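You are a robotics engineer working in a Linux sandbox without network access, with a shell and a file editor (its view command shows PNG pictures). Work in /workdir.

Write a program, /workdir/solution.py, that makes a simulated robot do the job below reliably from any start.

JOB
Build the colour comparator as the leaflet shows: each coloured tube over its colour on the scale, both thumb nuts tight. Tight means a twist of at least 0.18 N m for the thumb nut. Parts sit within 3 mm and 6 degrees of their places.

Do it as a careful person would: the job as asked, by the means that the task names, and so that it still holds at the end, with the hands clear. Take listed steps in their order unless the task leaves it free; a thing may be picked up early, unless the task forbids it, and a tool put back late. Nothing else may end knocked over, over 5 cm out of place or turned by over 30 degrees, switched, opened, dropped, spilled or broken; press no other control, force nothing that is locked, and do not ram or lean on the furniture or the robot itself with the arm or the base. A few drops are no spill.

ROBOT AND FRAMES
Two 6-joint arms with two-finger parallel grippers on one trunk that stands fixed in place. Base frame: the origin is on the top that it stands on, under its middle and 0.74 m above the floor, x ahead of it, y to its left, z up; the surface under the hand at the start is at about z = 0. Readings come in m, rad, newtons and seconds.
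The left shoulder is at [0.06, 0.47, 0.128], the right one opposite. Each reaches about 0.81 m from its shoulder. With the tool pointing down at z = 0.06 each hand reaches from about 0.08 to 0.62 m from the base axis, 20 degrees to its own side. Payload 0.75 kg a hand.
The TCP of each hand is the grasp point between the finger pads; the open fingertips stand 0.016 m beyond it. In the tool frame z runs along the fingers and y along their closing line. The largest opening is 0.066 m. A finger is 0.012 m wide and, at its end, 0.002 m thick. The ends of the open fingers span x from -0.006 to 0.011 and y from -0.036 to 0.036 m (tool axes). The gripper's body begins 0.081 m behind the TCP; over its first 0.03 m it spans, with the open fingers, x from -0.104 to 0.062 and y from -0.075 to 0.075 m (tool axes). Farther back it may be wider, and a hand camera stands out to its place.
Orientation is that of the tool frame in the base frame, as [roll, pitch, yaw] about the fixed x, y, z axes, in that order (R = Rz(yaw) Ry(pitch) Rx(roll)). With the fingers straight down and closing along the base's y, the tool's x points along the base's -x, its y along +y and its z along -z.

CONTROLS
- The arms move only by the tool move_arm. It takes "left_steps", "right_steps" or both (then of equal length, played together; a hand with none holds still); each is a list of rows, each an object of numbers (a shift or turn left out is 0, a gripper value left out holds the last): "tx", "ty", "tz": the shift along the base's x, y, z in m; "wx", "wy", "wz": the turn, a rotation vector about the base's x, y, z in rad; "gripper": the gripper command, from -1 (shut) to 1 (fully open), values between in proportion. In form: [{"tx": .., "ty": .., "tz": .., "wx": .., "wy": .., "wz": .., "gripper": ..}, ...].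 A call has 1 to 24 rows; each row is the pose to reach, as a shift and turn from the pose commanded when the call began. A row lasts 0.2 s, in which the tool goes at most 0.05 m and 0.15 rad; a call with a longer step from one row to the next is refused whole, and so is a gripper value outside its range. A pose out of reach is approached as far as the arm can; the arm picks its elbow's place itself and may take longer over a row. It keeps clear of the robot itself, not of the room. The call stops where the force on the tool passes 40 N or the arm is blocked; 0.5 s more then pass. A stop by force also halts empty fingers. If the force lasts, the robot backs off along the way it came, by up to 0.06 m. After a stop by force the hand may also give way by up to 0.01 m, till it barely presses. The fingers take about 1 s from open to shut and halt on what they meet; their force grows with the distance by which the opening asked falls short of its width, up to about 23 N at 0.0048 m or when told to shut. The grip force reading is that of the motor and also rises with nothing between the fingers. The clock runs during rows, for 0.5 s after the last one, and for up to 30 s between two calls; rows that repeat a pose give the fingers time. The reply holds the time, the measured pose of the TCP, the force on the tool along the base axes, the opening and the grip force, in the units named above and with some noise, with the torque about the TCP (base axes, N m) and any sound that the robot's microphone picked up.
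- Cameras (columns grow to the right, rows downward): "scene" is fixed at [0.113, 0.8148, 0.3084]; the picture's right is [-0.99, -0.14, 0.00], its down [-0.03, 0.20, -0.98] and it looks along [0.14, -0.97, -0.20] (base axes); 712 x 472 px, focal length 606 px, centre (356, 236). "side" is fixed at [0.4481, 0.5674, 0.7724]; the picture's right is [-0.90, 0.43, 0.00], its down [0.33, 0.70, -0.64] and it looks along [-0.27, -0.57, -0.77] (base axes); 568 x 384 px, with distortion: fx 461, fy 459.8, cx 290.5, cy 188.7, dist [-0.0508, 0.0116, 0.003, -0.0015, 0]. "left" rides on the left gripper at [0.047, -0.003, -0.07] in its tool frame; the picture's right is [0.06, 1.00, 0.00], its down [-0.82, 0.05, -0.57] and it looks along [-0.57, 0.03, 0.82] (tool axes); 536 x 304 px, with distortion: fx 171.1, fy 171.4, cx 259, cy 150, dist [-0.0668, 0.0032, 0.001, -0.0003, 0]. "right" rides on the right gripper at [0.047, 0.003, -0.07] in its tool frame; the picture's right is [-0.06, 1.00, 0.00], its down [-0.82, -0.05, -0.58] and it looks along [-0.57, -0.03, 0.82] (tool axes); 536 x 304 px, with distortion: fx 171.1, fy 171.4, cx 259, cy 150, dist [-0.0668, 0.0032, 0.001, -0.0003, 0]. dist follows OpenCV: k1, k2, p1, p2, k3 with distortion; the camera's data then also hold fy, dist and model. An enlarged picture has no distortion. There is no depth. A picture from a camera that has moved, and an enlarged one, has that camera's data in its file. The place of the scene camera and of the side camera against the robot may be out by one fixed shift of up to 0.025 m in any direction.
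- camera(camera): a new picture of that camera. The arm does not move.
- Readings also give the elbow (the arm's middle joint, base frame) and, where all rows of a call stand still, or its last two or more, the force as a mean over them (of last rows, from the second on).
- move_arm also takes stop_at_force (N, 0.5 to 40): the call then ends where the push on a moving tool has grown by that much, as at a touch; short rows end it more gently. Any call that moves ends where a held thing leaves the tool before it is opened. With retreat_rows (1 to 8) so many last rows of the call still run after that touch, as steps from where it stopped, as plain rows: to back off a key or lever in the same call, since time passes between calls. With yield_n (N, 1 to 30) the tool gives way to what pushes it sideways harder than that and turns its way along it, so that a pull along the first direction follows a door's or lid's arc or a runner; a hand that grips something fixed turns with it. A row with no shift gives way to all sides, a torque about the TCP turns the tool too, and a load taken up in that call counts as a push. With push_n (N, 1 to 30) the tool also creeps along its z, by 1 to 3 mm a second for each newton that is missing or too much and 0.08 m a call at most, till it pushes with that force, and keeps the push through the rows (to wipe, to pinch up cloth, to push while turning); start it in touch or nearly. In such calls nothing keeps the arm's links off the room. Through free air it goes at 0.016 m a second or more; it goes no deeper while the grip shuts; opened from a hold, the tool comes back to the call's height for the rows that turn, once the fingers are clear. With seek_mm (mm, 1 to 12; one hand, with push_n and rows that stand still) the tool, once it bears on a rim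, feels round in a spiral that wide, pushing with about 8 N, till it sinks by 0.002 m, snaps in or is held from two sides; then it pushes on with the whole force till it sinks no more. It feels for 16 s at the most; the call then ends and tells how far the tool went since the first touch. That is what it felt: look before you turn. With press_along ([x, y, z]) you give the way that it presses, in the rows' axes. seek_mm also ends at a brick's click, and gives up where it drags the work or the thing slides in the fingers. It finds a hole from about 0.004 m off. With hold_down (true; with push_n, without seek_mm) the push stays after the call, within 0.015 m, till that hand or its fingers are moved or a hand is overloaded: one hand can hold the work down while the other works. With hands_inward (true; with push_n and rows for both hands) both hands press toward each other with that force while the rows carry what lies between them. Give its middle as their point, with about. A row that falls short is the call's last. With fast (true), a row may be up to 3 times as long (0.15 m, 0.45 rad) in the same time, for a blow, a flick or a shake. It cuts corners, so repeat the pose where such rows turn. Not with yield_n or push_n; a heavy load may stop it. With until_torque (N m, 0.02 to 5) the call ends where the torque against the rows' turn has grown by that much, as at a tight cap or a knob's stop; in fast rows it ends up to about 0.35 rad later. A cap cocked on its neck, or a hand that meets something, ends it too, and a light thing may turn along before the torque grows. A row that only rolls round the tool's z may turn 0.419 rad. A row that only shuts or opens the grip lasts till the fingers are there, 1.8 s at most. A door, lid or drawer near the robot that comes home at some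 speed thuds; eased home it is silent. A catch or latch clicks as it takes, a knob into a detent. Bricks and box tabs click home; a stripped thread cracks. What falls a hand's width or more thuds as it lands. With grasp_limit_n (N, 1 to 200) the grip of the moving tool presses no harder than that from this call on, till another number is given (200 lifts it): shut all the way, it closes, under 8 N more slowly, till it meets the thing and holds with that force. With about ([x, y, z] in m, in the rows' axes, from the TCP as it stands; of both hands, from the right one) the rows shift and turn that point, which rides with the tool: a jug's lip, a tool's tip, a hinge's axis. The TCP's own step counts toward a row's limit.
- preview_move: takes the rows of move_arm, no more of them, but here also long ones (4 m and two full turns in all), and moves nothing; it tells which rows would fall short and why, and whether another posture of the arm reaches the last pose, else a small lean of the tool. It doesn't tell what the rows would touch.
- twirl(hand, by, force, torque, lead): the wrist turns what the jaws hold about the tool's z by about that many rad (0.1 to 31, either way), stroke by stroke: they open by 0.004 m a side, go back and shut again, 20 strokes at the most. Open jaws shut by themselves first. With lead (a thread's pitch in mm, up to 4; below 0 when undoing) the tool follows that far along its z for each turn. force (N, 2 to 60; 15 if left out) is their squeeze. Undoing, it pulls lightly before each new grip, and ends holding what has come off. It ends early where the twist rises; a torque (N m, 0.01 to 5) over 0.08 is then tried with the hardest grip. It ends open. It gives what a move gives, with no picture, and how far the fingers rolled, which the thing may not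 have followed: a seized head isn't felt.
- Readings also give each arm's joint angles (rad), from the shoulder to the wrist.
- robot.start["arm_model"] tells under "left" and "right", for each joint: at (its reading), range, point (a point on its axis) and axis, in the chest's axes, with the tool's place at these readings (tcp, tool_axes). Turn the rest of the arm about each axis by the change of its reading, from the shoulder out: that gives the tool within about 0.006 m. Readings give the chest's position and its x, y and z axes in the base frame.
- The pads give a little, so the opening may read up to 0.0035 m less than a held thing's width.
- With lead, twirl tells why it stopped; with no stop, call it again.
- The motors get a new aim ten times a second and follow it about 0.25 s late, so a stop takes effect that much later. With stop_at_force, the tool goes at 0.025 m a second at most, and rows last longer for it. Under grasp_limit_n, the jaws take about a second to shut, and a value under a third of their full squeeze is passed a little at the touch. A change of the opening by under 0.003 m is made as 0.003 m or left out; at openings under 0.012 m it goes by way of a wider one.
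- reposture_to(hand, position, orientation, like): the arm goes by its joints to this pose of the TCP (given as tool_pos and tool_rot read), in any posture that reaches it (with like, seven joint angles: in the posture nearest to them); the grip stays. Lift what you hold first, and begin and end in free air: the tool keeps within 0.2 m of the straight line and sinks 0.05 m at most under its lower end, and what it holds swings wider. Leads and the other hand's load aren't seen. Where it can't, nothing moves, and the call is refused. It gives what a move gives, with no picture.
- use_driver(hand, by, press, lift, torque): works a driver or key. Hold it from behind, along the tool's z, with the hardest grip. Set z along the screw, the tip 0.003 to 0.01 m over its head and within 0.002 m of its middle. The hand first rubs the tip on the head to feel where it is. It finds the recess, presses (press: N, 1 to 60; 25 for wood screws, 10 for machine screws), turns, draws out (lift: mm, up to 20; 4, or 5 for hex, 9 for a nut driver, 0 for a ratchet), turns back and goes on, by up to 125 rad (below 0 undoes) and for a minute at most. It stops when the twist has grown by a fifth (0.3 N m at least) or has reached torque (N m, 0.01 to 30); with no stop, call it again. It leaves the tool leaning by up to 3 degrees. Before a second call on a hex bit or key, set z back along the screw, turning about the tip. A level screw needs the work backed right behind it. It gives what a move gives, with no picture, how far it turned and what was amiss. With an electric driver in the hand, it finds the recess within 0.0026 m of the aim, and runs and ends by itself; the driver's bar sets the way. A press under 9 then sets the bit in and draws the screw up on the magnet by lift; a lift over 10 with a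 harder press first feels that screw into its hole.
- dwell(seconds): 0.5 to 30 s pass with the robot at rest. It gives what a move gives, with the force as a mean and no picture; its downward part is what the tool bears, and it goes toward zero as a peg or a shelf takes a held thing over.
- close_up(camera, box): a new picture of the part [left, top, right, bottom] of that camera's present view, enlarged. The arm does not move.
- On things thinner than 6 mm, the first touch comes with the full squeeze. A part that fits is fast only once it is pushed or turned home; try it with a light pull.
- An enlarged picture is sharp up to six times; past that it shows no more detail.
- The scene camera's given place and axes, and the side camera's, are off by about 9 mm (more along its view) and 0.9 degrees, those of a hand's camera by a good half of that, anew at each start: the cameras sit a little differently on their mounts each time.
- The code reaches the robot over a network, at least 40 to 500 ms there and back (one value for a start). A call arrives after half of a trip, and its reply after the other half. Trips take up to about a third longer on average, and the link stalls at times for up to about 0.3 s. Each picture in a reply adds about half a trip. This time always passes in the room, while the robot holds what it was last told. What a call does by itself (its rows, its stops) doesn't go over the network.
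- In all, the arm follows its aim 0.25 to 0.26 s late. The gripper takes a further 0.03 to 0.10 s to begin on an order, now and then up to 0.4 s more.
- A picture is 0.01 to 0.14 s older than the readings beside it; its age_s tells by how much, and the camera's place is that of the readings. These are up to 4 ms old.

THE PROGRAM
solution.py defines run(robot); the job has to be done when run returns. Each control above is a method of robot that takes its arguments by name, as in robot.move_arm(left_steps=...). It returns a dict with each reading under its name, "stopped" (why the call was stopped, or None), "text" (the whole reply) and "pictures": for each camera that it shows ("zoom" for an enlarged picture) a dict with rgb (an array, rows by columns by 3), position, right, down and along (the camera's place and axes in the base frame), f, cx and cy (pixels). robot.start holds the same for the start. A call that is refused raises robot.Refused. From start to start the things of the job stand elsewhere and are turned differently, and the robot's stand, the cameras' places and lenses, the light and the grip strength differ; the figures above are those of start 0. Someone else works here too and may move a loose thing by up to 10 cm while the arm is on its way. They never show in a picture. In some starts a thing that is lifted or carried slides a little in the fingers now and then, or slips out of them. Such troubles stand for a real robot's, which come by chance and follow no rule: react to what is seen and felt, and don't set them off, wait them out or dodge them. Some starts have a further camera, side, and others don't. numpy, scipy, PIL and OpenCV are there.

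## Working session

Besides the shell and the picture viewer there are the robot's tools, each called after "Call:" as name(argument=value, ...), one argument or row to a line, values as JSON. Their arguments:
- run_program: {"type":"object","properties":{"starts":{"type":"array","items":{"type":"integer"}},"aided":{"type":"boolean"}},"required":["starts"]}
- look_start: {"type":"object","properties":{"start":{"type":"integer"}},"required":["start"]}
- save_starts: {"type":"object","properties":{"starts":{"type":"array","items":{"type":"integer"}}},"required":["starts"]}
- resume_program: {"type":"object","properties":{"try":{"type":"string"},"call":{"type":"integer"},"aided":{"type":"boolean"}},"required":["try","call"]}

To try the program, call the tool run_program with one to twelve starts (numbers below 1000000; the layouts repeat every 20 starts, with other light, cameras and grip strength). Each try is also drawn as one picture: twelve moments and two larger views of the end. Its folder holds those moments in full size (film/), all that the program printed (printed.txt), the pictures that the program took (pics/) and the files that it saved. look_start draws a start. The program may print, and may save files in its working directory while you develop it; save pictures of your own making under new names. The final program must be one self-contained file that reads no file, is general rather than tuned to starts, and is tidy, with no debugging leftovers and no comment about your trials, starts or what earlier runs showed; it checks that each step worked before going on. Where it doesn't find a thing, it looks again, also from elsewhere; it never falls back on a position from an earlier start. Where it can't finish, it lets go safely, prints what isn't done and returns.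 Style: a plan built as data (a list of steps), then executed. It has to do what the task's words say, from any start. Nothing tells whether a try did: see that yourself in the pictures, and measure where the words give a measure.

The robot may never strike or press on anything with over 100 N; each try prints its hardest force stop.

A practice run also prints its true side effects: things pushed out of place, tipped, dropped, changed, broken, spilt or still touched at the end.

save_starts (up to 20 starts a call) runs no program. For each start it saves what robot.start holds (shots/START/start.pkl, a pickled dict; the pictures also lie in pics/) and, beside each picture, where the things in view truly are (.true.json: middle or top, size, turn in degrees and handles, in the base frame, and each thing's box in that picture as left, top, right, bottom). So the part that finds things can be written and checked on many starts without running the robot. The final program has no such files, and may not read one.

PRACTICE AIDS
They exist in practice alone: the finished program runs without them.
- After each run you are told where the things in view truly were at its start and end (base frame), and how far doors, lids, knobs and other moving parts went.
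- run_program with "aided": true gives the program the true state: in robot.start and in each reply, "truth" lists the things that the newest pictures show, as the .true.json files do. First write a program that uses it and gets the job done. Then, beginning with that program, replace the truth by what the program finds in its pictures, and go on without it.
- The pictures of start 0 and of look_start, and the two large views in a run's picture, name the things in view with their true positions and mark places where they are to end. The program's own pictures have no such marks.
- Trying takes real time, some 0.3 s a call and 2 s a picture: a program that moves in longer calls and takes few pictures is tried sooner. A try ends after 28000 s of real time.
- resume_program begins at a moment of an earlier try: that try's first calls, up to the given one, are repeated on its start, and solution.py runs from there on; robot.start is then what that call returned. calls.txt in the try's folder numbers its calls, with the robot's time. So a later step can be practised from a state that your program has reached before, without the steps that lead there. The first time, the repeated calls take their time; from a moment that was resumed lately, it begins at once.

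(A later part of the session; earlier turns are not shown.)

```bash
cd /workdir && cat src/e_vision.py src/f_scene.py
```

```text
# ---------------------------------------------------------------- pictures

def camera_pose(picture):
    u, _, v = np.linalg.svd(np.c_[picture["right"], picture["down"], picture["along"]])
    return pose(u @ v, picture["position"])


class View:
    """One picture with its lens; points are given in the camera's axes."""

    def __init__(self, picture):
        self.image = picture["rgb"].astype(np.float32)
        self.size = np.array(self.image.shape[1::-1])
        self.focal = np.array([picture["f"], picture.get("fy", picture["f"])])
        self.centre = np.array([picture["cx"], picture["cy"]]) - 0.5
        self.dist = np.array(picture["dist"]) if "dist" in picture else np.zeros(5)

    def project(self, points):
        x, y = np.moveaxis(points[..., :2] / np.maximum(points[..., 2:], 1e-3), -1, 0)
        k1, k2, p1, p2, k3 = self.dist
        square = np.minimum(x * x + y * y, 9)
        gain = 1 + square * (k1 + square * (k2 + square * k3))
        bent = [x * gain + 2 * p1 * x * y + p2 * (square + 2 * x * x), y * gain + p1 * (square + 2 * y * y) + 2 * p2 * x * y]
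        return np.stack(bent, -1) * self.focal + self.centre

    def shows(self, points, border=3):
        pixels = self.project(points)
        return ((points[..., 2] > 0.02) & (np.linalg.norm(points[..., :2], axis=-1) < 2.4 * points[..., 2])
                & (pixels > border).all(-1) & (pixels < self.size - 1 - border).all(-1))

    def sample(self, pixels):
        return cv2.remap(self.image, pixels.astype(np.float32), None, cv2.INTER_LINEAR, borderMode=cv2.BORDER_REPLICATE)

    def zoom_box(self, point, radius):
        """The box that shows a ball about a point as large as stays sharp."""
        rim = self.project(point + radius * np.array([(1, 0, 0), (-1, 0, 0), (0, 1, 0), (0, -1, 0)]))
        half = self.size / 2 * np.clip((np.ptp(rim, axis=0) / self.size).max(), 1 / 6, 0.7)
        middle = np.clip(rim.mean(0) + 0.5, half, self.size - half)
        return np.r_[middle - half, middle + half].tolist()

    def nearest_edges(self, pixels, normals, reach):
        """Offset along each normal to the likeliest edge within reach, and its strength (0 for none)."""
        span = np.ceil(reach.max()) + 1.5
        steps = np.arange(-span, span + 0.1, 0.5)
        line = pixels[:, None] + steps[:, None] * normals[:, None]
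        sideways = 1.5 * (normals[:, ::-1] * (1, -1))[:, None]
        profile = (self.sample(line - sideways) + self.sample(line) + self.sample(line + sideways)) / 3
        slope = np.linalg.norm(profile[:, 3:] - profile[:, :-3], axis=2)
        level = (profile[:, 4:-1] + profile[:, 1:-4]).mean(2) / 2
        before, peak, after = slope[:, :-2], slope[:, 1:-1], slope[:, 2:]
        offset = steps[2:-3] + 0.25 + 0.25 * (before - after) / np.minimum(before - 2 * peak + after, -1e-6)
        found = (peak > before) & (peak >= after) & (peak > 7) & (np.abs(offset) < reach[:, None])
        contrast = np.where(found, peak / (level + 30), 0)
        offset = np.where(found, offset, 0)
        merit = np.sqrt(np.minimum(contrast, 0.5)) * np.exp(-np.square(offset / reach[:, None]))
        best = np.arange(len(pixels)), merit.argmax(1)
        return offset[best], np.minimum(contrast[best] / 0.15, 1)

    def edge_rows(self, place, points, tangents):
        """For edge points of a thing at place: pixels, normals, pixels per twist, and tolerance in pixels."""
        inside = self.shows(apply(place, points))
        points, tangents = points[inside], tangents[inside]
        local = apply(place, points)
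        pixels = self.project(local)
        rates = np.stack([self.project(local + 1e-5 * axis) - pixels for axis in place[:3, :3].T], -1) / 1e-5
        normals = (rates @ tangents[..., None])[:, ::-1, 0] * (1, -1)
        normals /= np.linalg.norm(normals, axis=1, keepdims=True) + 1e-9
        gain = (normals[:, None] @ rates)[:, 0]
        tolerance = np.maximum(0.7, 0.25 * MM * np.linalg.norm(gain, axis=1))
        return pixels, normals, np.c_[gain, np.cross(points, gain)], tolerance


def unhidden_edges(frame, places):
    """Edge points of a frame that nothing hides; places holds every frame's pose in the camera's axes."""
    eye = inv(places[frame])[:3, 3]
    points, tangents = frame.shape.edges(eye)
    seen = np.flatnonzero(~frame.shape.hides(eye, points, -0.3 * MM))
    rays = apply(places[frame], points)
    rays /= np.linalg.norm(rays, axis=1, keepdims=True)
    for other, place in places.items():
        centre, radius = apply(place, other.shape.centre), other.shape.radius + 2 * MM
        near = seen[centre @ centre - np.square(np.maximum(rays[seen] @ centre, 0)) < radius ** 2]
        if other is not frame and len(near):
            back = inv(place)
            grow = 0.7 * MM if other.slots is not None else 1.5 * MM
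            seen = np.setdiff1d(seen, near[other.shape.hides(back[:3, 3], apply(back @ places[frame], points[near]), grow)])
    return points[seen], tangents[seen]


class EdgeFit:
    """Fits the edges of some frames to views taken from one place, starting from the filter's belief."""

    def __init__(self, views, frames, places, spread):
        self.views, self.frames, self.places, self.spread = views, frames, places, spread
        self.blocks = [slice(6 * k, 6 * k + 6) for k in range(len(frames))]

    def poses(self, twists):
        return [self.places[frame] @ from_twist(twists[block]) for frame, block in zip(self.frames, self.blocks)]

    def edges(self, twists):
        places = dict(self.places)
        for frame, place in zip(self.frames, self.poses(twists)):
            correction = place @ inv(self.places[frame])
            places.update({other: correction @ before for other, before in self.places.items()
                           if other is frame or other.rides_on(frame) and other not in self.frames})
        return [unhidden_edges(frame, places) for frame in self.frames]

    def match(self, place, edges, spread):
        """Rows, offsets, strengths and reaches of one frame's edge points, all in units of their tolerance."""
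        found = [np.zeros((0, 9))]
        for view in self.views:
            pixels, normals, rows, tolerance = view.edge_rows(place, *edges)
            reach = np.maximum(2.5 * np.sqrt((rows @ spread * rows).sum(1)), 2.5 * tolerance)
            if len(rows) and (view is self.views[0] or np.median(reach) < 14):
                reach = np.minimum(reach, 16)
                offset, strength = view.nearest_edges(pixels, normals, reach)
                found.append(np.c_[rows / tolerance[:, None], offset / tolerance, strength, reach / tolerance])
        found = np.vstack(found)
        return found[:, :6], *found[:, 6:].T

    def settle(self, twists, edges, shares):
        """Match and solve by turns, while the search narrows to these shares of the prior spread."""
        size = len(twists)
        for share in shares:
            matches = [self.match(place, found, share ** 2 * self.spread[block, block])
                       for place, found, block in zip(self.poses(twists), edges, self.blocks)]
            step = np.zeros(size)
            for _ in range(4):
                info, pull = np.zeros((size, size)), np.zeros(size)
                for (rows, offset, strength, reach), block in zip(matches, self.blocks):
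                    weight = strength / (1 + np.square((offset - rows @ step[block]) / (0.3 * reach)))
                    info[block, block], pull[block] = rows.T * weight @ rows, rows.T @ (weight * offset)
                step = self.spread @ np.linalg.solve(np.eye(size) + info @ self.spread, pull + info @ twists) - twists
            twists = twists + step
        agreement = [self.agreement(rows, (np.abs(offset - rows @ step[block]) < 1) & (strength > 0), block)
                     for (rows, offset, strength, _), block in zip(matches, self.blocks)]
        return twists, info, pull - info @ step, np.array(agreement)

    def agreement(self, rows, fits, block):
        """Share of the edge points that fit, overall and in the worst direction, and the number in view."""
        if len(rows) < 8:
            return 0, 0, len(rows)
        floor = np.diag(spread_of(0.3, 0.3) ** -2.0) + np.linalg.inv(self.spread[block, block])
        worst = np.linalg.eigvals(np.linalg.solve(rows.T @ rows + floor, rows[fits].T @ rows[fits] + floor)).real.min()
        return fits.mean(), worst, len(rows)

    def solve(self, tries, random):
        """The best of several starts: poses, their information and pull, and the agreement of each frame."""
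        best, merit = None, -1
        root = np.linalg.cholesky(self.spread)
        for attempt in range(tries):
            twists = root @ random.normal(size=len(root)) * (0.9 if attempt else 0)
            edges = [(points[::2], tangents[::2]) for points, tangents in self.edges(twists)]
            twists, _, _, agreement = self.settle(twists, edges, (1, 1, 0.6, 0.4, 0.25, 0.15, 0.08, 0))
            judged = agreement[agreement[:, 2] >= 8]
            if judged[:, :2].sum() > merit:
                best, merit = twists, judged[:, :2].sum()
            if (judged[:, :2] > (0.75, 0.55)).all():
                break
        twists, info, pull, agreement = self.settle(best, self.edges(best), (0.1, 0.03, 0, 0))
        return self.poses(twists), info, pull, agreement


# ---------------------------------------------------------------- the scene: looking and moving

def wrist_coordinates(kin, tool):
    """Distance, bearing and height of the wrist, and the tool's yaw from that bearing, its tilt and its roll."""
    x, y, z = tool[:3, 3] - kin.hand * tool[:3, 2] - kin.shoulder
    upright = tool[:3, :3] @ turn(1, np.pi)
    return np.array([np.hypot(x, y), np.arctan2(y, x), z, wrap(heading(upright) - np.arctan2(y, x)),
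                     np.arcsin(upright[2, 0]), np.arctan2(upright[2, 1], upright[2, 2])])


def tools_at(kin, coordinates):
    out, bearing, height, yaw, tilt, roll = np.moveaxis(coordinates, -1, 0)
    rotation = turn(2, bearing + yaw) @ turn(1, -tilt) @ turn(0, roll) @ turn(1, np.pi)
    wrist = np.stack([out * np.cos(bearing), out * np.sin(bearing), height], -1) + kin.shoulder
    return pose(rotation, wrist + kin.hand * rotation[..., 2])


def straight(start, end, spacing=8 * MM):
    """Poses along the straight way from start (left out) to end."""
    twist = to_twist(inv(start) @ end)
    count = int(max(np.linalg.norm(twist[:3]), 0.15 * np.linalg.norm(twist[3:])) / spacing) + 1
    return np.array([start @ from_twist(twist * (k + 1) / count) for k in range(count)])


class Scene:
    """What is known of the bench, and the looks and moves that use and improve it."""

    PICTURE_NOISE = spread_of(0.12, 0.08)
    TRANSIT_MARGIN = 14 * MM

    def __init__(self, robot):
        self.robot, self.filter, self.random = robot, Filter(), np.random.default_rng(0)
        self.arms = self.left, self.right = [Arm(robot, self.filter, name) for name in ("left", "right")]
        self.lenses = {arm: View(robot.start["pictures"][arm.name]) for arm in self.arms}
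        self.things = []
        self.fixtures = [Frame(self.filter, None, np.eye(4), shape=stand_shape([arm.kin.shoulder for arm in self.arms]))]

    def add(self, name, shape, parent, local, sigmas):
        self.things.append(Frame(self.filter, parent, local, sigmas, shape, name))
        return self.things[-1]

    def add_part(self, name, kind, parent, local, sigmas):
        self.things.append(Part(self.filter, parent, local, sigmas, kind, name))
        return self.things[-1]

    def other(self, arm):
        return self.right if arm is self.left else self.left

    def surroundings(self, arm):
        """Everything with a shape that does not move with this arm."""
        return [thing for thing in self.things if not thing.rides_on(arm)] + self.fixtures + self.other(arm).body()

    # -- looking

    def places_from(self, arm, tool=None):
        """Poses of all shapes in the axes of this arm's camera, now or with its tool at another pose."""
        camera = arm.camera.pose()
        riders = arm.fingers + [thing for thing in self.things if thing.rides_on(arm)]
        places = {frame: inv(camera) @ frame.pose() for frame in riders}
        back = inv(camera if tool is None else tool @ arm.camera.relative())
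        return {**places, **{frame: back @ frame.pose() for frame in self.surroundings(arm)}}

    def photograph(self, arm, spots=()):
        """A picture from a hand, and an enlarged one of each spot (centre, radius) that is in view."""
        views = [View(self.robot.camera(camera=arm.name)["pictures"][arm.name])]
        for centre, radius in spots:
            centre = apply(inv(arm.camera.pose()), centre)
            if views[0].shows(centre, -10):
                box = views[0].zoom_box(centre, radius)
                views.append(View(self.robot.close_up(camera=arm.name, box=box)["pictures"]["zoom"]))
        return views

    def register(self, arm, views, frames, tries=4):
        """Fit frames to the views and fuse those that agree with them. Returns those."""
        while frames:
            _, jacobian = self.filter.predict(arm.camera, frames)
            noise = np.tile(self.PICTURE_NOISE, len(frames))
            spread = jacobian @ self.filter.cov @ jacobian.T + np.diag(np.square(noise))
            fit = EdgeFit(views, frames, self.places_from(arm), spread)
            seen, info, pull, agreement = fit.solve(tries, self.random)
            merit = np.minimum(agreement[:, 0] / 0.5, agreement[:, 1] / 0.15)
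            if merit.min() >= 1:
                self.filter.update(arm.camera, frames, seen, info, pull, noise)
                break
            frames = [frame for frame, value in zip(frames, merit) if value > merit.min()]
        return frames

    def look(self, arm, frames, spots=(), tries=4):
        return self.register(arm, self.photograph(arm, spots), list(frames), tries)

    def viewpoints(self, arm, target, distances):
        """Reachable tool poses from which the camera sees the target past the fingertips."""
        yaw, tilt, distance, slant = grid(np.arange(-180, 180, 24) * DEG, np.arange(-20, 81, 20) * DEG,
                                          distances, np.array([8, 24]) * DEG)
        rotation = pointing(yaw, tilt)
        sight = np.c_[-np.sin(slant), 0 * slant, np.cos(slant)] * distance[:, None] + arm.camera.relative()[:3, 3]
        tools = pose(rotation, target - (rotation @ sight[..., None])[..., 0])
        return tools[arm.solve(tools)[1] > 0.12]

    def view_merit(self, arm, tool, frames):
        """How well a picture from this tool pose would fix the poses of the frames."""
        places, merit = self.places_from(arm, tool), 0
        scale = np.diag(spread_of(1, 0.5))
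        for frame in frames:
            _, _, rows, tolerance = self.lenses[arm].edge_rows(places[frame], *unhidden_edges(frame, places))
            rows = rows / tolerance[:, None] @ scale
            merit -= np.log(np.trace(np.linalg.inv(np.eye(6) + rows.T @ rows)))
        return merit

    def go_to_view(self, arm, target, frames, distances=(0.17, 0.23, 0.3), unlike=()):
        """Move to a good place to see the frames from, in another posture than those in unlike."""
        tools = self.viewpoints(arm, target, distances)
        tools = tools[self.random.permutation(len(tools))[:300]]
        tools = tools[self.clearance(arm, tools) > 20 * MM][:90]
        if self.other(arm).held:
            tools = tools[self.clearance(arm, shift(z=0.05) @ tools) > 20 * MM]
        merit = np.array([self.view_merit(arm, tool, frames) for tool in tools])
        joints = arm.solve(tools)[0]
        merit -= 0.12 * np.abs(joints - arm.q).max(-1, initial=0)
        for q in unlike:
            merit -= 3 * np.exp(-np.square(joints - q).sum(1) / 1.5)
        self.go_to_any(arm, tools[np.argsort(-merit)], rest=2)

    # -- moving

    def clearance(self, arm, tools, gap=None, carrying=None, ignore=()):
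        """Spare distance of the arm from everything else with its tool at each pose; at most 0.04 m."""
        gap = arm.gap if gap is None else gap
        if carrying is None:
            carrying = [(arm.held, arm.held.relative())] if arm.held else []
        parts = [(arm.shape.skin, 6 * MM)] + [(finger.shape.skin + (0, side * gap / 2, 0), 0)
                                              for side, finger in zip((-1, 1), arm.fingers)]
        parts += [(apply(local, thing.shape.skin), 0) for thing, local in carrying]
        upper, forearm, _ = arm.kin.links(arm.solve(tools)[0])
        bone = np.c_[np.zeros((11, 2)), np.linspace(0, 0.3, 11)]
        points = np.concatenate([apply(tools, np.vstack([skin for skin, _ in parts])),
                                 apply(forearm, bone), apply(upper, bone[8:])], 1)
        padding = np.concatenate([np.full(len(skin), pad) for skin, pad in parts] + [np.full(14, 50 * MM)])
        spare = np.minimum((points[..., 2] - padding).min(1), 0.04)
        low, high = points.min(1) - 0.09, points.max(1) + 0.09
        for frame in self.surroundings(arm):
            if frame in ignore or any(frame is thing for thing, _ in carrying):
                continue
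            place = frame.pose()
            corners = apply(place, frame.shape.corners)
            near = np.flatnonzero((low < corners.max(0)).all(1) & (high > corners.min(0)).all(1))
            if len(near):
                local = apply(inv(place), points[near].reshape(-1, 3))
                pads, rows = np.tile(padding, len(near)), np.repeat(near, len(padding))
                beyond = np.maximum(frame.shape.low - local, local - frame.shape.high)
                close = np.maximum(np.maximum(beyond[:, 0], beyond[:, 1]), beyond[:, 2]) - pads < spare[rows]
                if close.any():
                    np.minimum.at(spare, rows[close], frame.shape.distance(local[close]) - pads[close])
        return spare

    def route(self, arm, goal, start=None):
        """Tool poses along a free way to the goal, or None."""
        kin = arm.kin
        start = arm.pose() if start is None else start
        first, last = wrist_coordinates(kin, start), wrist_coordinates(kin, goal)
        ends = self.clearance(arm, np.array([start, goal]))

        def raised(point, height, pull):
            out = min(point[0] - pull, np.sqrt(max((kin.upper + kin.forearm - 0.012) ** 2 - height ** 2, 0)))
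            return np.r_[max(out, min(point[0], 0.2)), point[1], height, point[3:]]

        top = max(first[2], last[2])
        options = [[]] + [[raised(first, top + rise, pull), raised(last, top + rise, pull)]
                          for pull in (0, 0.08, 0.18) for rise in (0, 0.025, 0.06, 0.1, 0.16)]
        for _ in range(25):
            rise, pull = self.random.uniform((0, 0), (0.2, 0.2))
            middle = (first + last) / 2 * (1, 1, 1, 1, self.random.uniform(), 1)
            middle += self.random.normal(size=6) * (0.05, 0.3, 0, 0.5, 0, 0)
            options.append([raised(first, first[2] + rise / 2, pull / 2), raised(middle, top + rise, pull),
                            raised(last, last[2] + rise / 2, pull / 2)])
        for vias in options:
            corners = np.array([first, *vias, last])
            way = np.r_[0, np.cumsum(np.linalg.norm(np.diff(corners, axis=0) * (1, 0.5, 1, 0.15, 0.25, 0.25), axis=1) + 1e-6)]
            marks = np.linspace(0, way[-1], int(way[-1] / 0.015) + 2)[1:]
            tools = tools_at(kin, np.transpose([np.interp(marks, way, column) for column in corners.T]))
            joints, room = arm.solve(np.vstack([[start], tools]))
            if room.min() < min(0.02, room[0] - 0.01) or np.abs(np.diff(joints, axis=0)).max() > 0.4:
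                continue
            away = np.array([marks, way[-1] - marks])
            needed = (np.minimum(ends, 8 * MM)[:, None] - 2 * MM + 0.2 * (away - 0.06).clip(0)).min(0)
            needed = np.minimum(needed, self.TRANSIT_MARGIN)
            if all((self.clearance(arm, tools[k::3]) >= needed[k::3]).all() for k in range(min(3, len(tools)))):
                return tools
        return None

    def go_to_any(self, arm, goals, rest=0):
        for goal in goals[:6]:
            tools = self.route(arm, goal)
            if tools is not None:
                return arm.follow(tools, rest=rest)
        raise Trouble(f"the {arm.name} arm found no free way")

    def go_to(self, arm, goal, rest=0):
        self.go_to_any(arm, [goal], rest)

    def park(self, arm):
        """Draw an arm back to its own side, high above the bench."""
        side = np.sign(arm.kin.shoulder[1])
        goals = tools_at(arm.kin, np.array([(out, -side * bearing, 0.32, 0, 0, 0)
                                            for out, bearing in ((0.24, 0.25), (0.2, 0.6), (0.2, 0))]))
        if np.linalg.norm(goals[0, :3, 3] - arm.position()) > 0.03:
            self.go_to_any(arm, goals[self.clearance(arm, goals) > 20 * MM])
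```

```bash
cd /workdir && cat src/g_handling.py
```

```text
# ---------------------------------------------------------------- picking and placing

class Handler(Scene):
    """Picks parts up and puts them into their seats."""

    HOVER = 35 * MM

    # -- choosing

    def strain(self, arm, tools, gap, ignore):
        """How awkward each way (a row of tool poses) is for the arm; infinite where it cannot go."""
        ignore = [*ignore, *self.other(arm).body()]
        joints, room = arm.solve(tools)
        room = room.min(1)
        strain = np.where(room > 0.03, 0.05 / (room + 0.02).clip(0.01) + 0.25 * np.abs(joints[:, 0, 3])
                          + 0.03 * np.abs(joints[:, 0, 5]), np.inf)
        spare = np.full(len(tools), np.inf)
        for stage in range(tools.shape[1]):
            open_ways = np.flatnonzero(np.isfinite(strain) & (spare > 1 * MM))
            if len(open_ways):
                found = self.clearance(arm, tools[open_ways, stage], gap, carrying=[], ignore=ignore)
                spare[open_ways] = np.minimum(spare[open_ways], found)
        return np.where(spare > 1 * MM, strain + 4 * MM / spare.clip(1 * MM), np.inf)

    def ways_to_take(self, arm, part, grasp, place=None):
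        """The strain of taking the part with this grasp, for each of its symmetries."""
        tools = (part.pose() if place is None else place) @ part.kind.symmetries() @ grasp
        ways = shift(z=np.array([0, 0.5, 1]) * self.HOVER) @ tools[:, None]
        return self.strain(arm, ways, part.kind.opening * MM, [part])

    def ways_to_put(self, arm, part, grasp, seat):
        """The strain of seating the part from this grasp, for each of its symmetries."""
        ways, entry = [], seat.entry
        for symmetry in part.kind.symmetries():
            lead = leading_end(symmetry @ grasp)
            stages = [np.eye(4), entry.pose(entry.gate, lead), entry.pose(entry.above, lead)]
            ways.append(seat.pose() @ stages @ symmetry @ grasp)
        ways = np.array(ways)
        strain = self.strain(arm, ways, (part.kind.width + 8) * MM, [part])
        if entry is THREAD:
            strain += 0.3 * (arm.solve(ways[:, 0])[0][:, 5] + np.pi)
        return strain

    def choose_grasp(self, part, seat, place=None):
        """The least strain with which one arm can bring the part to the seat, that arm, and its grasp."""
        best = (np.inf, None, None)
        for grasp, cost in zip(*part.kind.grasps()):
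            for arm in self.arms:
                if cost + 0.5 < best[0]:
                    strain = cost + self.ways_to_take(arm, part, grasp, place).min()
                    if strain < best[0]:
                        strain += self.ways_to_put(arm, part, grasp, seat).min()
                    if strain < best[0]:
                        best = (strain, arm, grasp)
        return best

    def choose_relay(self, part, seat):
        """A free place on the bench where one arm can leave the part for the other."""
        x, y, yaw = grid(np.arange(0.1, 0.5, 0.04), np.arange(-0.16, 0.17, 0.04), [0] if part.kind.spins > 2 else np.arange(6) * np.pi / 3)
        places = pose(turn(2, yaw), np.c_[x, y, 0 * x])
        skin = apply(places, part.shape.skin).reshape(-1, 3)
        spare = np.min([frame.shape.distance(apply(inv(frame.pose()), skin)).reshape(len(places), -1).min(1)
                        for frame in self.things + self.fixtures if frame is not part], 0)
        merit = spare.clip(max=0.07) - 0.3 * np.abs(y) - 0.1 * np.abs(x - 0.25)
        best = (np.inf, None)
        for place in places[[k for k in np.argsort(-merit) if spare[k] > 0.025][:16]]:
            relay = Seat(None, place, TABLE)
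            strain = self.choose_grasp(part, seat, place)[0]
            if strain < best[0]:
                strain += self.choose_grasp(part, relay)[0]
            if strain < best[0]:
                best = (strain, relay)
        return best

    # -- picking

    def pick(self, arm, part, grasp):
        kind = part.kind
        self.park(self.other(arm))
        arm.grip(kind.opening * MM)
        strain = self.ways_to_take(arm, part, grasp)
        part.spin(kind.symmetries()[strain.argmin()])
        self.go_to(arm, shift(z=self.HOVER) @ part.pose() @ grasp, rest=1)
        frames = [part] if part.parent is None else [part.parent, part]
        if part not in self.look(arm, frames, part.spots(), tries=8):
            raise Trouble(f"the {part.name} is not where it was")
        arm.follow(straight(arm.pose(), shift(z=20 * MM) @ part.pose() @ grasp), speed=0.06, rest=1)
        self.look(arm, frames, part.spots())
        arm.follow(straight(arm.pose(), part.pose() @ grasp), speed=0.04, rest=1, free=False)
        note('grasp err', mmdeg(inv(part.pose() @ grasp) @ arm.pose()))
        arm.grip(0)
        note('gap', arm.gap / MM, arm.squeeze)
        if not kind.fills(arm.gap):
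            raise Trouble(f"the fingers missed the {part.name}")
        off = to_twist(inv(grasp) @ inv(part.pose()) @ arm.pose()) * (1, 0, 1, 0, 1, 0)
        part.put(arm, inv(grasp @ from_twist(off)), np.zeros(6))
        part.blur(part.pad_noise((1, 0.25, 1), (0.4, 1.5, 0.3)))
        arm.held = part
        arm.follow(straight(arm.pose(), shift(z=kind.lift * MM) @ arm.pose()), speed=0.06, rest=1, free=False)
        self.check_grip(arm)
        self.look(arm, [part], part.spots())
        note('in hand', mmdeg(part.relative() @ grasp), 'gap', arm.gap / MM)

    def check_grip(self, arm):
        if not arm.held.kind.fills(arm.gap):
            raise Trouble(f"the {arm.held.name} has left the fingers")

    def look_in_hand(self, arm, seat):
        """See where the held part is, which may have slid in the fingers, against its seat."""
        part, eyes = arm.held, self.other(arm) if seat.entry.watched else arm
        self.check_grip(arm)
        if eyes is not arm:
            self.look(arm, [seat.holder])
        views = self.photograph(eyes, part.spots())
        if seat.holder is not None and not self.register(eyes, views, [seat.holder]):
            note('holder not seen')
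        for slide, tries in ((0.7, 3), (4, 16)):
            part.blur(part.pad_noise((slide, 0.03, slide), (0.03, slide, 0.03)))
            if self.register(eyes, views, [part], tries):
                return
        raise Trouble(f"the {part.name} is not seen in the fingers")

    # -- placing

    def bring(self, arm, places, **options):
        """Move so that the held part goes along straight ways through these poses."""
        tools = [arm.pose()]
        for place in np.reshape(places, (-1, 4, 4)):
            tools += list(straight(tools[-1], place @ inv(arm.held.relative()), 4 * MM))
        arm.follow(np.array(tools[1:]), rest=1, **options)

    def place(self, arm, seat):
        part, entry = arm.held, seat.entry
        strain = self.ways_to_put(arm, part, inv(part.relative()), seat)
        if not np.isfinite(strain.min()):
            raise Trouble(f"the {part.name} cannot be seated from this grasp")
        symmetry = part.kind.symmetries()[strain.argmin()]
        lead = leading_end(symmetry @ inv(part.relative()))
        ends = np.array([(side * entry.span / 2 * MM, 0, 0) for side in (-1, 1)])

        def at(stage):
            return seat.pose() @ entry.pose(stage, lead) @ symmetry

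        def miss(stage):
            out = (apply(part.pose(), ends) - apply(at(stage), ends)) @ seat.pose()[:3, :3] / MM
            note('miss', stage, out.ravel(), 'lean %.1f' % (lean(inv(at(stage)) @ part.pose()) / DEG))
            return out

        self.go_to(arm, at(entry.above) @ inv(part.relative()), rest=1)
        if entry.watched:
            self.other(arm).grip(FULL_GAP)
            self.go_to_view(self.other(arm), part.position(), [part, seat.holder], (0.2, 0.26, 0.33))
        self.look_in_hand(arm, seat)
        miss(entry.above)
        for attempt in range(10):
            self.bring(arm, at(entry.hover), speed=0.04)
            self.bring(arm, at(entry.gate), speed=0.025)
            miss(entry.gate)
            self.look_in_hand(arm, seat)
            if np.linalg.norm(miss(entry.gate)[:, :2], axis=1).max() > entry.tolerance * (1 + 0.15 * attempt):
                continue
            if not entry.inside:
                break
            for stage in entry.inside:
                self.bring(arm, at(stage), speed=0.02, free=False)
                self.look_in_hand(arm, seat)
                if miss(stage)[:, 2].max() > 4.5:
                    break
            else:
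                break
            self.bring(arm, shift(z=(entry.gate[2] - stage[2]) * MM) @ part.pose(), speed=0.03, free=False)
        else:
            raise Trouble(f"the {part.name} did not go in")
        return at, miss

    def let_go(self, arm, seat):
        part = arm.held
        arm.grip((part.kind.width + 9) * MM)
        arm.held = None
        part.put(seat.holder, seat.local, spread_of((1, 1, 1), (1.5, 1.5, 0.3) if part.kind.spins > 2 else (1.5, 0.3, 0.3)))
        arm.follow(straight(arm.pose(), shift(z=30 * MM) @ arm.pose()), speed=0.06, rest=1, free=False)
        arm.synchronise()
        seen = self.look(arm, [part] if seat.holder is None else [seat.holder, part], part.spots())
        note('seated', part in seen, mmdeg(inv(seat.pose()) @ part.pose()))

    def transfer(self, part, seat):
        strain, arm, grasp = self.choose_grasp(part, seat)
        if strain > 6 and part.kind in (NUT, BAR):
            detour, relay = self.choose_relay(part, seat)
            if detour + 2 < strain:
                note('relay', part.name, '%.1f' % detour, relay.local[:3, 3])
                self.transfer(part, relay)
                strain, arm, grasp = self.choose_grasp(part, seat)
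        if arm is None:
            raise Trouble(f"no arm can bring the {part.name} to its place")
        note('==', part.name, arm.name, 'strain %.1f' % strain, 'tilt %.0f' % (180 - lean(grasp) / DEG), 'at', grasp[:3, 3] / MM)
        self.pick(arm, part, grasp)
        at, miss = self.place(arm, seat)
        if seat.entry is THREAD:
            self.screw_on(arm, seat, at, miss)
        else:
            self.bring(arm, at((0, 0, 2, 0)), speed=0.04, free=False)
            self.bring(arm, at((0, 0, -3, 0)), speed=0.02, free=False)
            miss((0, 0, 0, 0))
        self.let_go(arm, seat)

    def screw_on(self, arm, seat, at, miss):
        nut = arm.held
        for z in (11, 5, 1, -2):
            self.bring(arm, at((0, 0, z, 0)), speed=0.02, free=False)
            self.look_in_hand(arm, seat)
            if miss((0, 0, 0, 0))[0, 2] < THREAD_START + 1.5:
                break
        else:
            raise Trouble("the nut did not slip onto its stud")
        arm.relax()
        arm.grip(38 * MM)
        arm.held = None
        nut.put(seat.holder, seat.local @ shift(z=THREAD_START * MM), spread_of((0.4, 0.4, 1), (1, 1, 0.01)))
        self.park(self.other(arm))
        self.tighten(arm, nut, seat)
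        arm.held = nut

    def free_roll(self, arm, nut):
        """The lowest and highest angle to which the wrist can roll from where it is."""
        angles = np.linspace(-2.8, 2.8, 29)
        tools = arm.pose() @ pose(turn(2, angles - arm.q[5]))
        blocked = angles[self.clearance(arm, tools, ignore=[nut, nut.parent] + [t for t in self.things if t.parent is nut.parent]) < 10 * MM]
        return max([-2.8, *(blocked[blocked < arm.q[5]] + 0.2)]), min([2.8, *(blocked[blocked > arm.q[5]] - 0.2)])

    def centre_on(self, arm, nut):
        """Bring the open fingers round the nut's head, with the wrist's axis on the stud."""
        for attempt in range(4):
            nut.blur(spread_of((0.05, 0.05, 0.7), 0))
            nut.parent.blur(spread_of((0.5, 0.5, 0), (0, 0, 0.15)))
            if nut not in self.look(arm, [nut.parent, nut], nut.spots()):
                raise Trouble("the nut is not on its stud")
            goal = nut.position((0, 0, 22))
            note('centre', (arm.position() - goal) / MM)
            if np.linalg.norm((arm.position() - goal) * (1, 1, 0.5)) < (1.3 + 0.3 * attempt) * MM:
                return
            arm.follow(pose(pointing(heading(arm.pose()) + np.pi, 0), goal), rest=1, free=False)
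            arm.relax()

    def tighten(self, arm, nut, seat):
        """Run the nut down with a light grip, stroke by stroke, then pull it tight with the full grip."""
        first, last = self.free_roll(arm, nut)
        frictions, turned = [], 0
        while True:
            arm.roll(first, 0.4)
            self.centre_on(arm, nut)
            arm.grip(0, grasp_limit_n=10)
            if not NUT.fills(arm.gap):
                raise Trouble("the fingers missed the nut")
            reply = arm.roll(last, 0.3, until_torque=0.1)
            turned += arm.q[5] - first
            height = (inv(seat.pose()) @ nut.pose())[2, 3] / MM
            note('stroke', 'turned %.1f height %.1f' % (turned, height), reply[arm.name + "_moment"][2], reply['stopped'])
            arm.grip(38 * MM, grasp_limit_n=200)
            if reply["stopped"]:
                arm.synchronise()
                if height < 2.5:
                    break
            else:
                frictions.append(reply[arm.name + "_moment"][2])
            if turned > 70:
                raise Trouble("the nut does not run down")
        for _ in range(3):
            arm.roll(first + self.random.uniform(0, 0.5), 0.4)
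            self.centre_on(arm, nut)
            arm.grip(0)
            twists = [0, 0]
            for _ in range(25):
                reply = arm.send(np.tile(arm.aim + (0, 0, 0, 0, 0, 0.03), (2, 1)))
                twists.append(reply[arm.name + "_moment"][2] - np.median(frictions or [0.06]))
                if np.mean(twists[-2:]) > 0.255:
                    break
            note('twists', np.array(twists), 'friction', np.median(frictions or [0.06]))
            arm.relax()
            if np.convolve(twists, (0.5, 0.5)).max() > 0.22:
                return
            arm.grip(38 * MM)
        raise Trouble("the nut did not come tight")


def leading_end(tool):
    """Which end of a long part, +1 or -1 along x, the camera of a tool with this pose looks toward."""
    return -1 if tool[0, 0] > 0 else 1
```

```bash
cd /workdir && cat dev/hooks.py dev/aided.py dev/x2.py dev/fake.py build.py fakeall.sh nt.sh pic.py lay.py; ls shots runs
```

```text
# ======== dev hooks
import pickle, time, os, traceback
np.set_printoptions(precision=2,suppress=True,linewidth=200)
DEV=dict(n=0,dir='.',draw=True,log=[],calls=0,verbose=True)
def note(*a):
    s=' '.join(str(x) for x in a); open(DEV['dir']+'/notes.txt','a').write('[%d] %s\n'%(DEV['calls'],s))
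def mmdeg(T): return to_twist(T)/spread_of(1,1)
class Recorder:
    def __init__(s,robot): s.r=robot; s.start=robot.start; s.Refused=robot.Refused; s.truth={}; s.keep(robot.start); DEV['log'].append(('start',{},robot.start)); [p.update(tag=(0,c)) for c,p in robot.start['pictures'].items()]
    def keep(s,r):
        if r.get('truth') is not None: s.last_truth=r['truth']
    def __getattr__(s,name):
        f=getattr(s.r,name)
        def call(**k):
            r=f(**k); DEV['calls']+=1; s.keep(r)
            for c,p in r.get('pictures',{}).items(): p['tag']=(DEV['calls'],c)
            r2=dict(r); r2['pictures']={c:{**p,'rgb':cv2.imencode('.png',p['rgb'])[1]} for c,p in r.get('pictures',{}).items()}
            DEV['log'].append((name,k,r2)); return r
        return call
    def save(s): pickle.dump(DEV['log'],open(DEV['dir']+'/log.pkl','wb')); pickle.dump(DEV.get('fits'),open(DEV['dir']+'/fits.pkl','wb'))
def overlay(view,items,k=2,gamma=0.75):
    im=cv2.resize((255*(view.image[:,:,::-1]/255)**gamma).astype(np.uint8),None,fx=k,fy=k,interpolation=cv2.INTER_CUBIC)
    for place,edges in items:
        px,n,rows,tol=view.edge_rows(place,*edges)
        if not len(px): continue
        off,st=view.nearest_edges(px,n,2.5*tol)
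        for u,o,w,t in zip(px,off,st,tol):
            cv2.circle(im,tuple(((u+.5)*k*16-8).astype(int)),18,(0,255,0) if w>0 and abs(o)<t else (0,0,255),-1,cv2.LINE_AA,4)
    return im
def wire(view,im,place,shape,k=2,col=(255,0,255)):
    X=apply(place,shape.skin if len(shape.skin) else shape.corners); ok=view.shows(X)
    for u in view.project(X[ok]): cv2.circle(im,tuple(((u+.5)*k).astype(int)),2,col,-1)
_vinit=View.__init__
def vinit(self,p): _vinit(self,p); self.tag=p.get('tag')
View.__init__=vinit
_solve=EdgeFit.solve
def solve_dbg(self,tries,random):
    t=time.process_time(); out=_solve(self,tries,random); seen,info,pull,ag=out
    tw=np.concatenate([to_twist(inv(self.places[f])@T) for f,T in zip(self.frames,seen)]); DEV['n']+=1
    note('fit %d'%DEV['n'],'%.1fs'%(time.process_time()-t),' | '.join('%s %.2f/%.2f/%d d%s'%(f.name,*a,np.round(tw[b]/spread_of(1,1),1)) for f,a,b in zip(self.frames,ag,self.blocks)))
    F=list(self.places); DEV.setdefault('fits',[]).append(dict(n=DEV['n'],call=DEV['calls'],views=[v.tag for v in self.views],spread=self.spread,frames=[F.index(f) for f in self.frames],seen=seen,ag=ag,
        places=[(f.name,self.places[f],f.slots is not None,F.index(f.parent) if f.parent in F else None,float(f.shape.centre[1])) for f in F]))
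    if DEV['draw']:
        E=self.edges(tw); ims=[cv2.resize(overlay(v,list(zip(seen,E))),(1072,608)) for v in self.views]
        if len(ims)%2 and len(ims)>1: ims.append(ims[0]*0)
        M=ims[0] if len(ims)==1 else np.vstack([np.hstack(ims[i:i+2]) for i in range(0,len(ims),2)])
        cv2.imwrite(DEV['dir']+'/fit%03d.jpg'%DEV['n'],M,[cv2.IMWRITE_JPEG_QUALITY,88])
    return out
EdgeFit.solve=solve_dbg
def true_frame(t): return pose(turn(2,t['yaw']*DEG),(t['centre'][0],t['centre'][1],t['foot_top_z'][0]))
def truths(T,name): return [t for t in T if t['name']==name]
class FakeRobot:
    class Refused(Exception): pass
    def __init__(s,n): s.start=pickle.load(open('shots/%d/start.pkl'%n,'rb'))
def layout_truth(n):
    import glob,json; T={}
    for f in glob.glob('shots/%d/pics/*.true.json'%n):
        for t in json.load(open(f))['things']: T[(t['name'],tuple(t['centre']))]=t
    return list(T.values())
def unpack(r):
    return {**r,'pictures':{c:{**p,'rgb':p['rgb'] if p['rgb'].ndim==3 else cv2.imdecode(p['rgb'],1)} for c,p in r.get('pictures',{}).items()}}
class Replay:
    class Refused(Exception): pass
    def __init__(s,run): s.L=pickle.load(open(run+'/log.pkl','rb')); s.start=s.L[0][2]; s.i=0
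    def __getattr__(s,name):
        def call(**k):
            s.i+=1
            if s.i>=len(s.L) or s.L[s.i][0]!=name: raise SystemExit('replay ends at %d: %s'%(s.i,name))
            return unpack(s.L[s.i][2])
        return call
class Stub:
    def __init__(s,name,shape,slots): s.name,s.shape,s.slots,s.parent=name,shape,slots,None
    rides_on=Frame.rides_on
_SH={}
def shape_by_name(name,side=0):
    key=(name,side>0 if name=='finger' else 0)
    if key not in _SH:
        _SH[key]=(finger_shape(1 if side>0 else -1) if name=='finger' else palm_shape() if name in('left','right') else link_shape(300,35) if name=='limb' else stand_shape([(0.06,0.47,0.128),(0.06,-0.47,0.128)]) if name in('','stand')
          else tube_shape(CELL_LENGTH) if 'cell' in name else tube_shape(TUBE_LENGTH) if name.split()[0] in SCALE else globals()[name.split()[-1]+'_shape']())
    return _SH[key]
_LOGS={}
def old_fit(run,rec,shapes={},at_seen=True):
    if run not in _LOGS: _LOGS[run]=pickle.load(open(run+'/log.pkl','rb'))
    views=[View(unpack(_LOGS[run][i][2])['pictures'][c]) for i,c in rec['views']]
    F=[Stub(n,shapes.get(n) or shape_by_name(n,side),slice(0,6) if sl else None) for n,T,sl,par,side in rec['places']]
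    for f,p in zip(F,rec['places']): f.parent=None if p[3] is None else F[p[3]]
    places={f:p[1] for f,p in zip(F,rec['places'])}; frames=[F[i] for i in rec['frames']]
    if at_seen: places.update(zip(frames,rec['seen']))
    return EdgeFit(views,frames,places,rec['spread'])
def old_fits(run): return pickle.load(open(run+'/fits.pkl','rb'))
LEAF={0:(0.59,0.042,-105)}
def truth_scene(S,T,noise=1.0):
    rng=np.random.default_rng(1)
    def rough(t): return true_frame(t)@on_table(*rng.normal(0,0.002*noise,2),rng.normal(0,0.01*noise))
    flat=spread_of((5,5,0.2),(0.05,0.05,2)); K={}
    K['block']=S.add('block',block_shape(),None,rough(truths(T,'comparator block')[0]),flat)
    red=true_frame(truths(T,'red standard tube')[0]); R=red@shift(z=-0.005)
    K['rack']=rack=S.add('rack',rack_shape(),None,R,flat)
    names=['orange','blue','green','purple','red','teal','cell','yellow','cell']; K['tubes']={}; K['cells']=[]
    for n,(x,y) in zip(names,RACK_HOLES):
        f=S.add_part(n,CELL if n=='cell' else TUBE,rack,shift(x*MM,y*MM,RACK_FLOOR_Z*MM),spread_of((0.3,0.3,0.2),(0.4,0.4,0.01)))
        if n=='cell': K['cells'].append(f)
        else: K['tubes'][n]=f
    B=true_frame(truths(T,'top bar')[0])
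    K['rest']=rest=S.add('rest',rest_shape(),None,B@shift(z=-0.014),flat)
    K['bar']=S.add_part('bar',BAR,rest,shift(z=0.014),spread_of((1,1,0.3),(0.2,0.05,0.3)))
    K['screen']=S.add_part('screen',SCREEN,rest,shift(0,0.048,0.004),spread_of((1,0.5,0.3),(1,0.05,0.2)))
    K['nuts']=[S.add_part('nut',NUT,None,true_frame(t),spread_of((3,3,0.2),(0.1,0.1,0.01))) for t in truths(T,'thumb nut')]
    for t in truths(T,'leaflet'): S.add('leaflet',leaflet_shape(),None,true_frame(t),flat)
    return K
def calibrate(S,K):
    for arm in S.arms: S.register(arm,[View(S.robot.start['pictures'][arm.name])],arm.fingers,tries=12)
    for arm in S.arms: arm.synchronise()
    for arm in S.arms: S.park(arm)
    b=K['block']
    for arm in S.arms[::-1]:
        seen=[]
        for k in range(4):
            S.go_to_view(arm,b.position((0,0,40)),[b],distances=(0.26,0.32) if k==0 else (0.19,0.25),unlike=seen); seen.append(arm.q)
            S.look(arm,[b]+arm.fingers,tries=14)
            note(arm.name,'q',arm.q,'off',S.filter.state[arm.offsets]*1e3,'sd',np.sqrt(np.diag(S.filter.cov)[arm.offsets])*1e3,'block',mmdeg(b.pose()))
        S.park(arm)
def guarded(body):
    def run(robot):
        R=Recorder(robot)
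        try: body(R)
        except Exception: print(traceback.format_exc()[-900:])
        R.save(); print('calls',DEV['calls'],'cpu %.0f'%time.process_time())
    return run
def steps(S,K):
    b=K['block']; at=lambda x,y,z:shift(x*MM,y*MM,z*MM)
    out=[(K['screen'],Seat(b,at(0,SLOT_Y,FLOOR_Z),SLOT))]
    out+=[(K['tubes'][c],Seat(b,at(x,ROW_Y,FLOOR_Z),POCKET)) for c,x in SCALE.items()]
    out+=[(K['bar'],Seat(b,at(0,ROW_Y,BAR_Z),STUDS))]
    out+=[(n,Seat(b,at(x,ROW_Y,BAR_Z+BAR_HEIGHT),THREAD)) for n,x in zip(K['nuts'],(-STUD_X,STUD_X))]
    out+=[(n,Seat(b,at(x,ROW_Y,FLOOR_Z),BAR_HOLE)) for n,x in zip(K['cells'],CELL_X)]
    return out
def survey(S,K):
    for arm,f,z in ((S.left,K['rack'],40),(S.right,K['rest'],20)):
        fr=[f]+([K['bar'],K['screen']] if f is K['rest'] else []); seen=[]
        for k in range(2):
            S.go_to_view(arm,f.position((0,0,z)),fr,unlike=seen); seen.append(arm.q); S.look(arm,fr,[(f.position((0,0,z)),0.12)],tries=10)
        S.park(arm)
SKIP=()
def body(R):
    S=Handler(R); K=truth_scene(S,R.start['truth']); calibrate(S,K); survey(S,K)
    for part,seat in steps(S,K):
        if part.name in SKIP: continue
        for k in range(5):
            was=(part.parent,part.relative())
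            try: S.transfer(part,seat); break
            except Trouble as e:
                note('TROUBLE',e); print('trouble',part.name,e)
                for a in S.arms:
                    if a.held and not part.kind.fills(a.gap):
                        a.held=None; a.grip(0.05); a.synchronise(); part.put(*was,spread_of((4,4,0.2),(0.1,0.1,0.01)))
                if any(a.held for a in S.arms): return
                if type(R.r).__name__=='Sim': part.put(seat.holder,seat.local,np.zeros(6)); break
    for a in S.arms: S.park(a)
run=guarded(body)
"""kinematic stand-in for the robot: no pictures; looks succeed at once"""
import sys; sys.path.insert(0,'.')
import solution as M
from solution import *
from scipy.spatial.transform import Rotation as Ro
class Sim:
    class Refused(Exception): pass
    def __init__(s,n):
        s.start=pickle.load(open('shots/%d/start.pkl'%n,'rb')); s.start['truth']=layout_truth(n); s.r={k:v for k,v in s.start.items() if k not in('pictures','arm_model','truth')}; s.rows=0; s.width=0.0
        s.cmd={h:pose(Ro.from_euler('xyz',s.r[h+'_tool_rot']).as_matrix(),s.r[h+'_tool_pos']) for h in('left','right')}
    def out(s):
        for h,T in s.cmd.items(): s.r[h+'_tool_pos']=T[:3,3].tolist(); s.r[h+'_tool_rot']=Ro.from_matrix(T[:3,:3]).as_euler('xyz').tolist()
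        return dict(s.r)
    def move_arm(s,**k):
        for h in s.cmd:
            if h+'_steps' in k:
                prev=np.zeros(6); assert len(k[h+'_steps'])<=24
                for row in k[h+'_steps']:
                    x=np.array([row[a] for a in('tx','ty','tz','wx','wy','wz')]); s.rows+=1
                    assert np.linalg.norm(x[:3]-prev[:3])<0.05 and (Ro.from_rotvec(x[3:])*Ro.from_rotvec(prev[3:]).inv()).magnitude()<0.15,(x,prev); prev=x
                    if 'gripper' in row: s.r[h+'_finger_gap']=max(0.033*(row['gripper']+1),s.width)
                T=s.cmd[h]; s.cmd[h]=pose(Ro.from_rotvec(x[3:]).as_matrix()@T[:3,:3],T[:3,3]+x[:3])
        return s.out()
    def twirl(s,**k): return {**s.out(),'stopped':'tight','text':''}
    def reposture_to(s,hand,position,orientation,like):
        s.cmd[hand]=pose(Ro.from_euler('xyz',orientation).as_matrix(),position); return s.out()
M.Arm.SAG=0; M.Arm.FRICTION=np.zeros(6)
M.Scene.look=lambda self,arm,frames,*a,**k:list(frames)
M.Scene.photograph=lambda *a,**k:[]
M.Scene.register=lambda self,arm,views,frames,*a,**k:list(frames)
DEV['dir']=os.environ.get('FD','v')
M.Handler.tighten=lambda self,arm,nut,seat:note('relay? roll range',np.array(self.free_roll(arm,nut)))
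_pick=M.Handler.pick
def pick(self,arm,part,grasp):
    self.robot.r.width=0; g=arm.grip
    def grip(gap,**k): self.robot.r.width=(part.kind.width-1.2)*MM; g(gap,**k)
    arm.grip=grip; _pick(self,arm,part,grasp); del arm.grip
M.Handler.pick=pick
if __name__=='__main__':
    open(DEV['dir']+'/notes.txt','w')
    for n in map(int,sys.argv[1:]):
        note('#### layout',n); s=Sim(n); s.width=0.014; M.run(s); print(n,'rows',s.rows)
"""build.py [dev files...]: concatenates src/*.py (and dev files) into solution.py and sol.py"""
import sys,glob
parts=sorted(glob.glob('src/*.py'))
base=''.join(open(p).read() for p in parts)
open('sol.py','w').write(base+'\n\n'+open('dev/hooks.py').read())
extra=''.join('\n\n'+open('dev/%s.py'%n).read() for n in (['hooks']+sys.argv[1:] if sys.argv[1:] else []))
open('solution.py','w').write(base+extra)
#!/bin/bash
export OMP_NUM_THREADS=1 OPENBLAS_NUM_THREADS=1
mkdir -p v/f0 v/f1
a=(); b=(); i=0; for n in "$@"; do if ((i++%2)); then b+=($n); else a+=($n); fi; done
FD=v/f0 python3 dev/fake.py ${a[@]} > v/f0/out.txt 2>&1 & FD=v/f1 python3 dev/fake.py ${b[@]} > v/f1/out.txt 2>&1; wait
grep -h -A8 Traceback v/f?/out.txt
python3 - <<'PY'
import re
for d in('v/f0','v/f1'):
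    out=''
    for l in open(d+'/notes.txt'):
        l=l.split('] ',1)[1].strip()
        if l.startswith('####'): out+='\n'+l.split()[-1]+':'
        elif l.startswith('=='):
            w=l.split(); out+=' %s/%s%s/%s'%(w[1][:3],w[2][0].upper(),w[6] if w[6]!='0' else '',w[4])
            if w[1] in('screen','bar'): out+='@'+l.split('[')[1].split()[0]
        elif l.startswith('TROUBLE'): out+=' !!'+l[8:]+'!!'
        elif l.startswith('relay? '): out+='' if '-2.8  2.8' in l else ' roll'+l[17:]
        elif l.startswith('relay'): out+=' RELAY'
    print(out)
PY
#!/bin/bash
# nt.sh run from-pattern to-pattern: compact notes
sed -n "/$2/,/$3/p" runs/$1/notes.txt | sed -E 's/ +/ /g; s/\[ /[/g; s/ \]/]/g; s/-0\.( |\])/0\1/g; s/ 0\.( |\])/ 0\1/g' | cut -c1-${4:-170}
"""pic.py run cols width call[,call...]: montage of the pictures returned by these calls (a-b ranges take zooms only)"""
import sys,pickle,cv2,numpy as np
from mont import mont
L=pickle.load(open('runs/'+sys.argv[1]+'/log.pkl','rb')); ims=[]
for a in sys.argv[4].split(','):
    idx=[i for i in range(int(a.split('-')[0]),int(a.split('-')[1])+1) if i<len(L) and L[i][0]=='close_up'] if '-' in a else [int(a)]
    for i in idx:
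        for c,p in L[i][2]['pictures'].items():
            im=np.ascontiguousarray((p['rgb'] if p['rgb'].ndim==3 else cv2.imdecode(p['rgb'],1))[:,:,::-1]); cv2.putText(im,str(i),(4,20),0,0.7,(0,0,255),2); ims.append(im)
mont(ims,'v/a.png',int(sys.argv[2]),int(sys.argv[3]))
import json,glob,pickle,numpy as np
for s in range(20):
    d=pickle.load(open(f'shots/{s}/start.pkl','rb'))
    T={}
    for f in glob.glob(f'shots/{s}/pics/*.true.json'):
        for t in json.load(open(f))['things']:
            T[(t['name'],tuple(t['centre']))]=t
    print('==',s,list(d['pictures']), 'scene',d['pictures']['scene']['position'],d['pictures']['scene']['f'],d['pictures']['scene']['rgb'].shape, 'hand',d['pictures']['left']['f'],d['pictures']['left']['rgb'].shape, 'shoulder',d['arm_model']['left']['point'][1],d['chest position'])
    for k,t in sorted(T.items()):
        if 'standard' in k[0] and 'red' not in k[0]: continue
        print('   ',t['name'],t['centre'],t['size'],t['yaw'],t['foot_top_z'],[ (a,t[a]) for a in t if a not in('name','centre','size','yaw','foot_top_z','box','tilt')])
runs:
002_start1
003_start9
004_start9
005_start4
006_start4
007_start4
008_start1
008_start16
009_start9
010_start9
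011_start9
012_start9
013_start9
014_start9
015_start9
016_start9
017_start9

shots:
0
1
10
11
12
13
14
15
16
17
18
19
2
3
4
5
6
7
8
9
```

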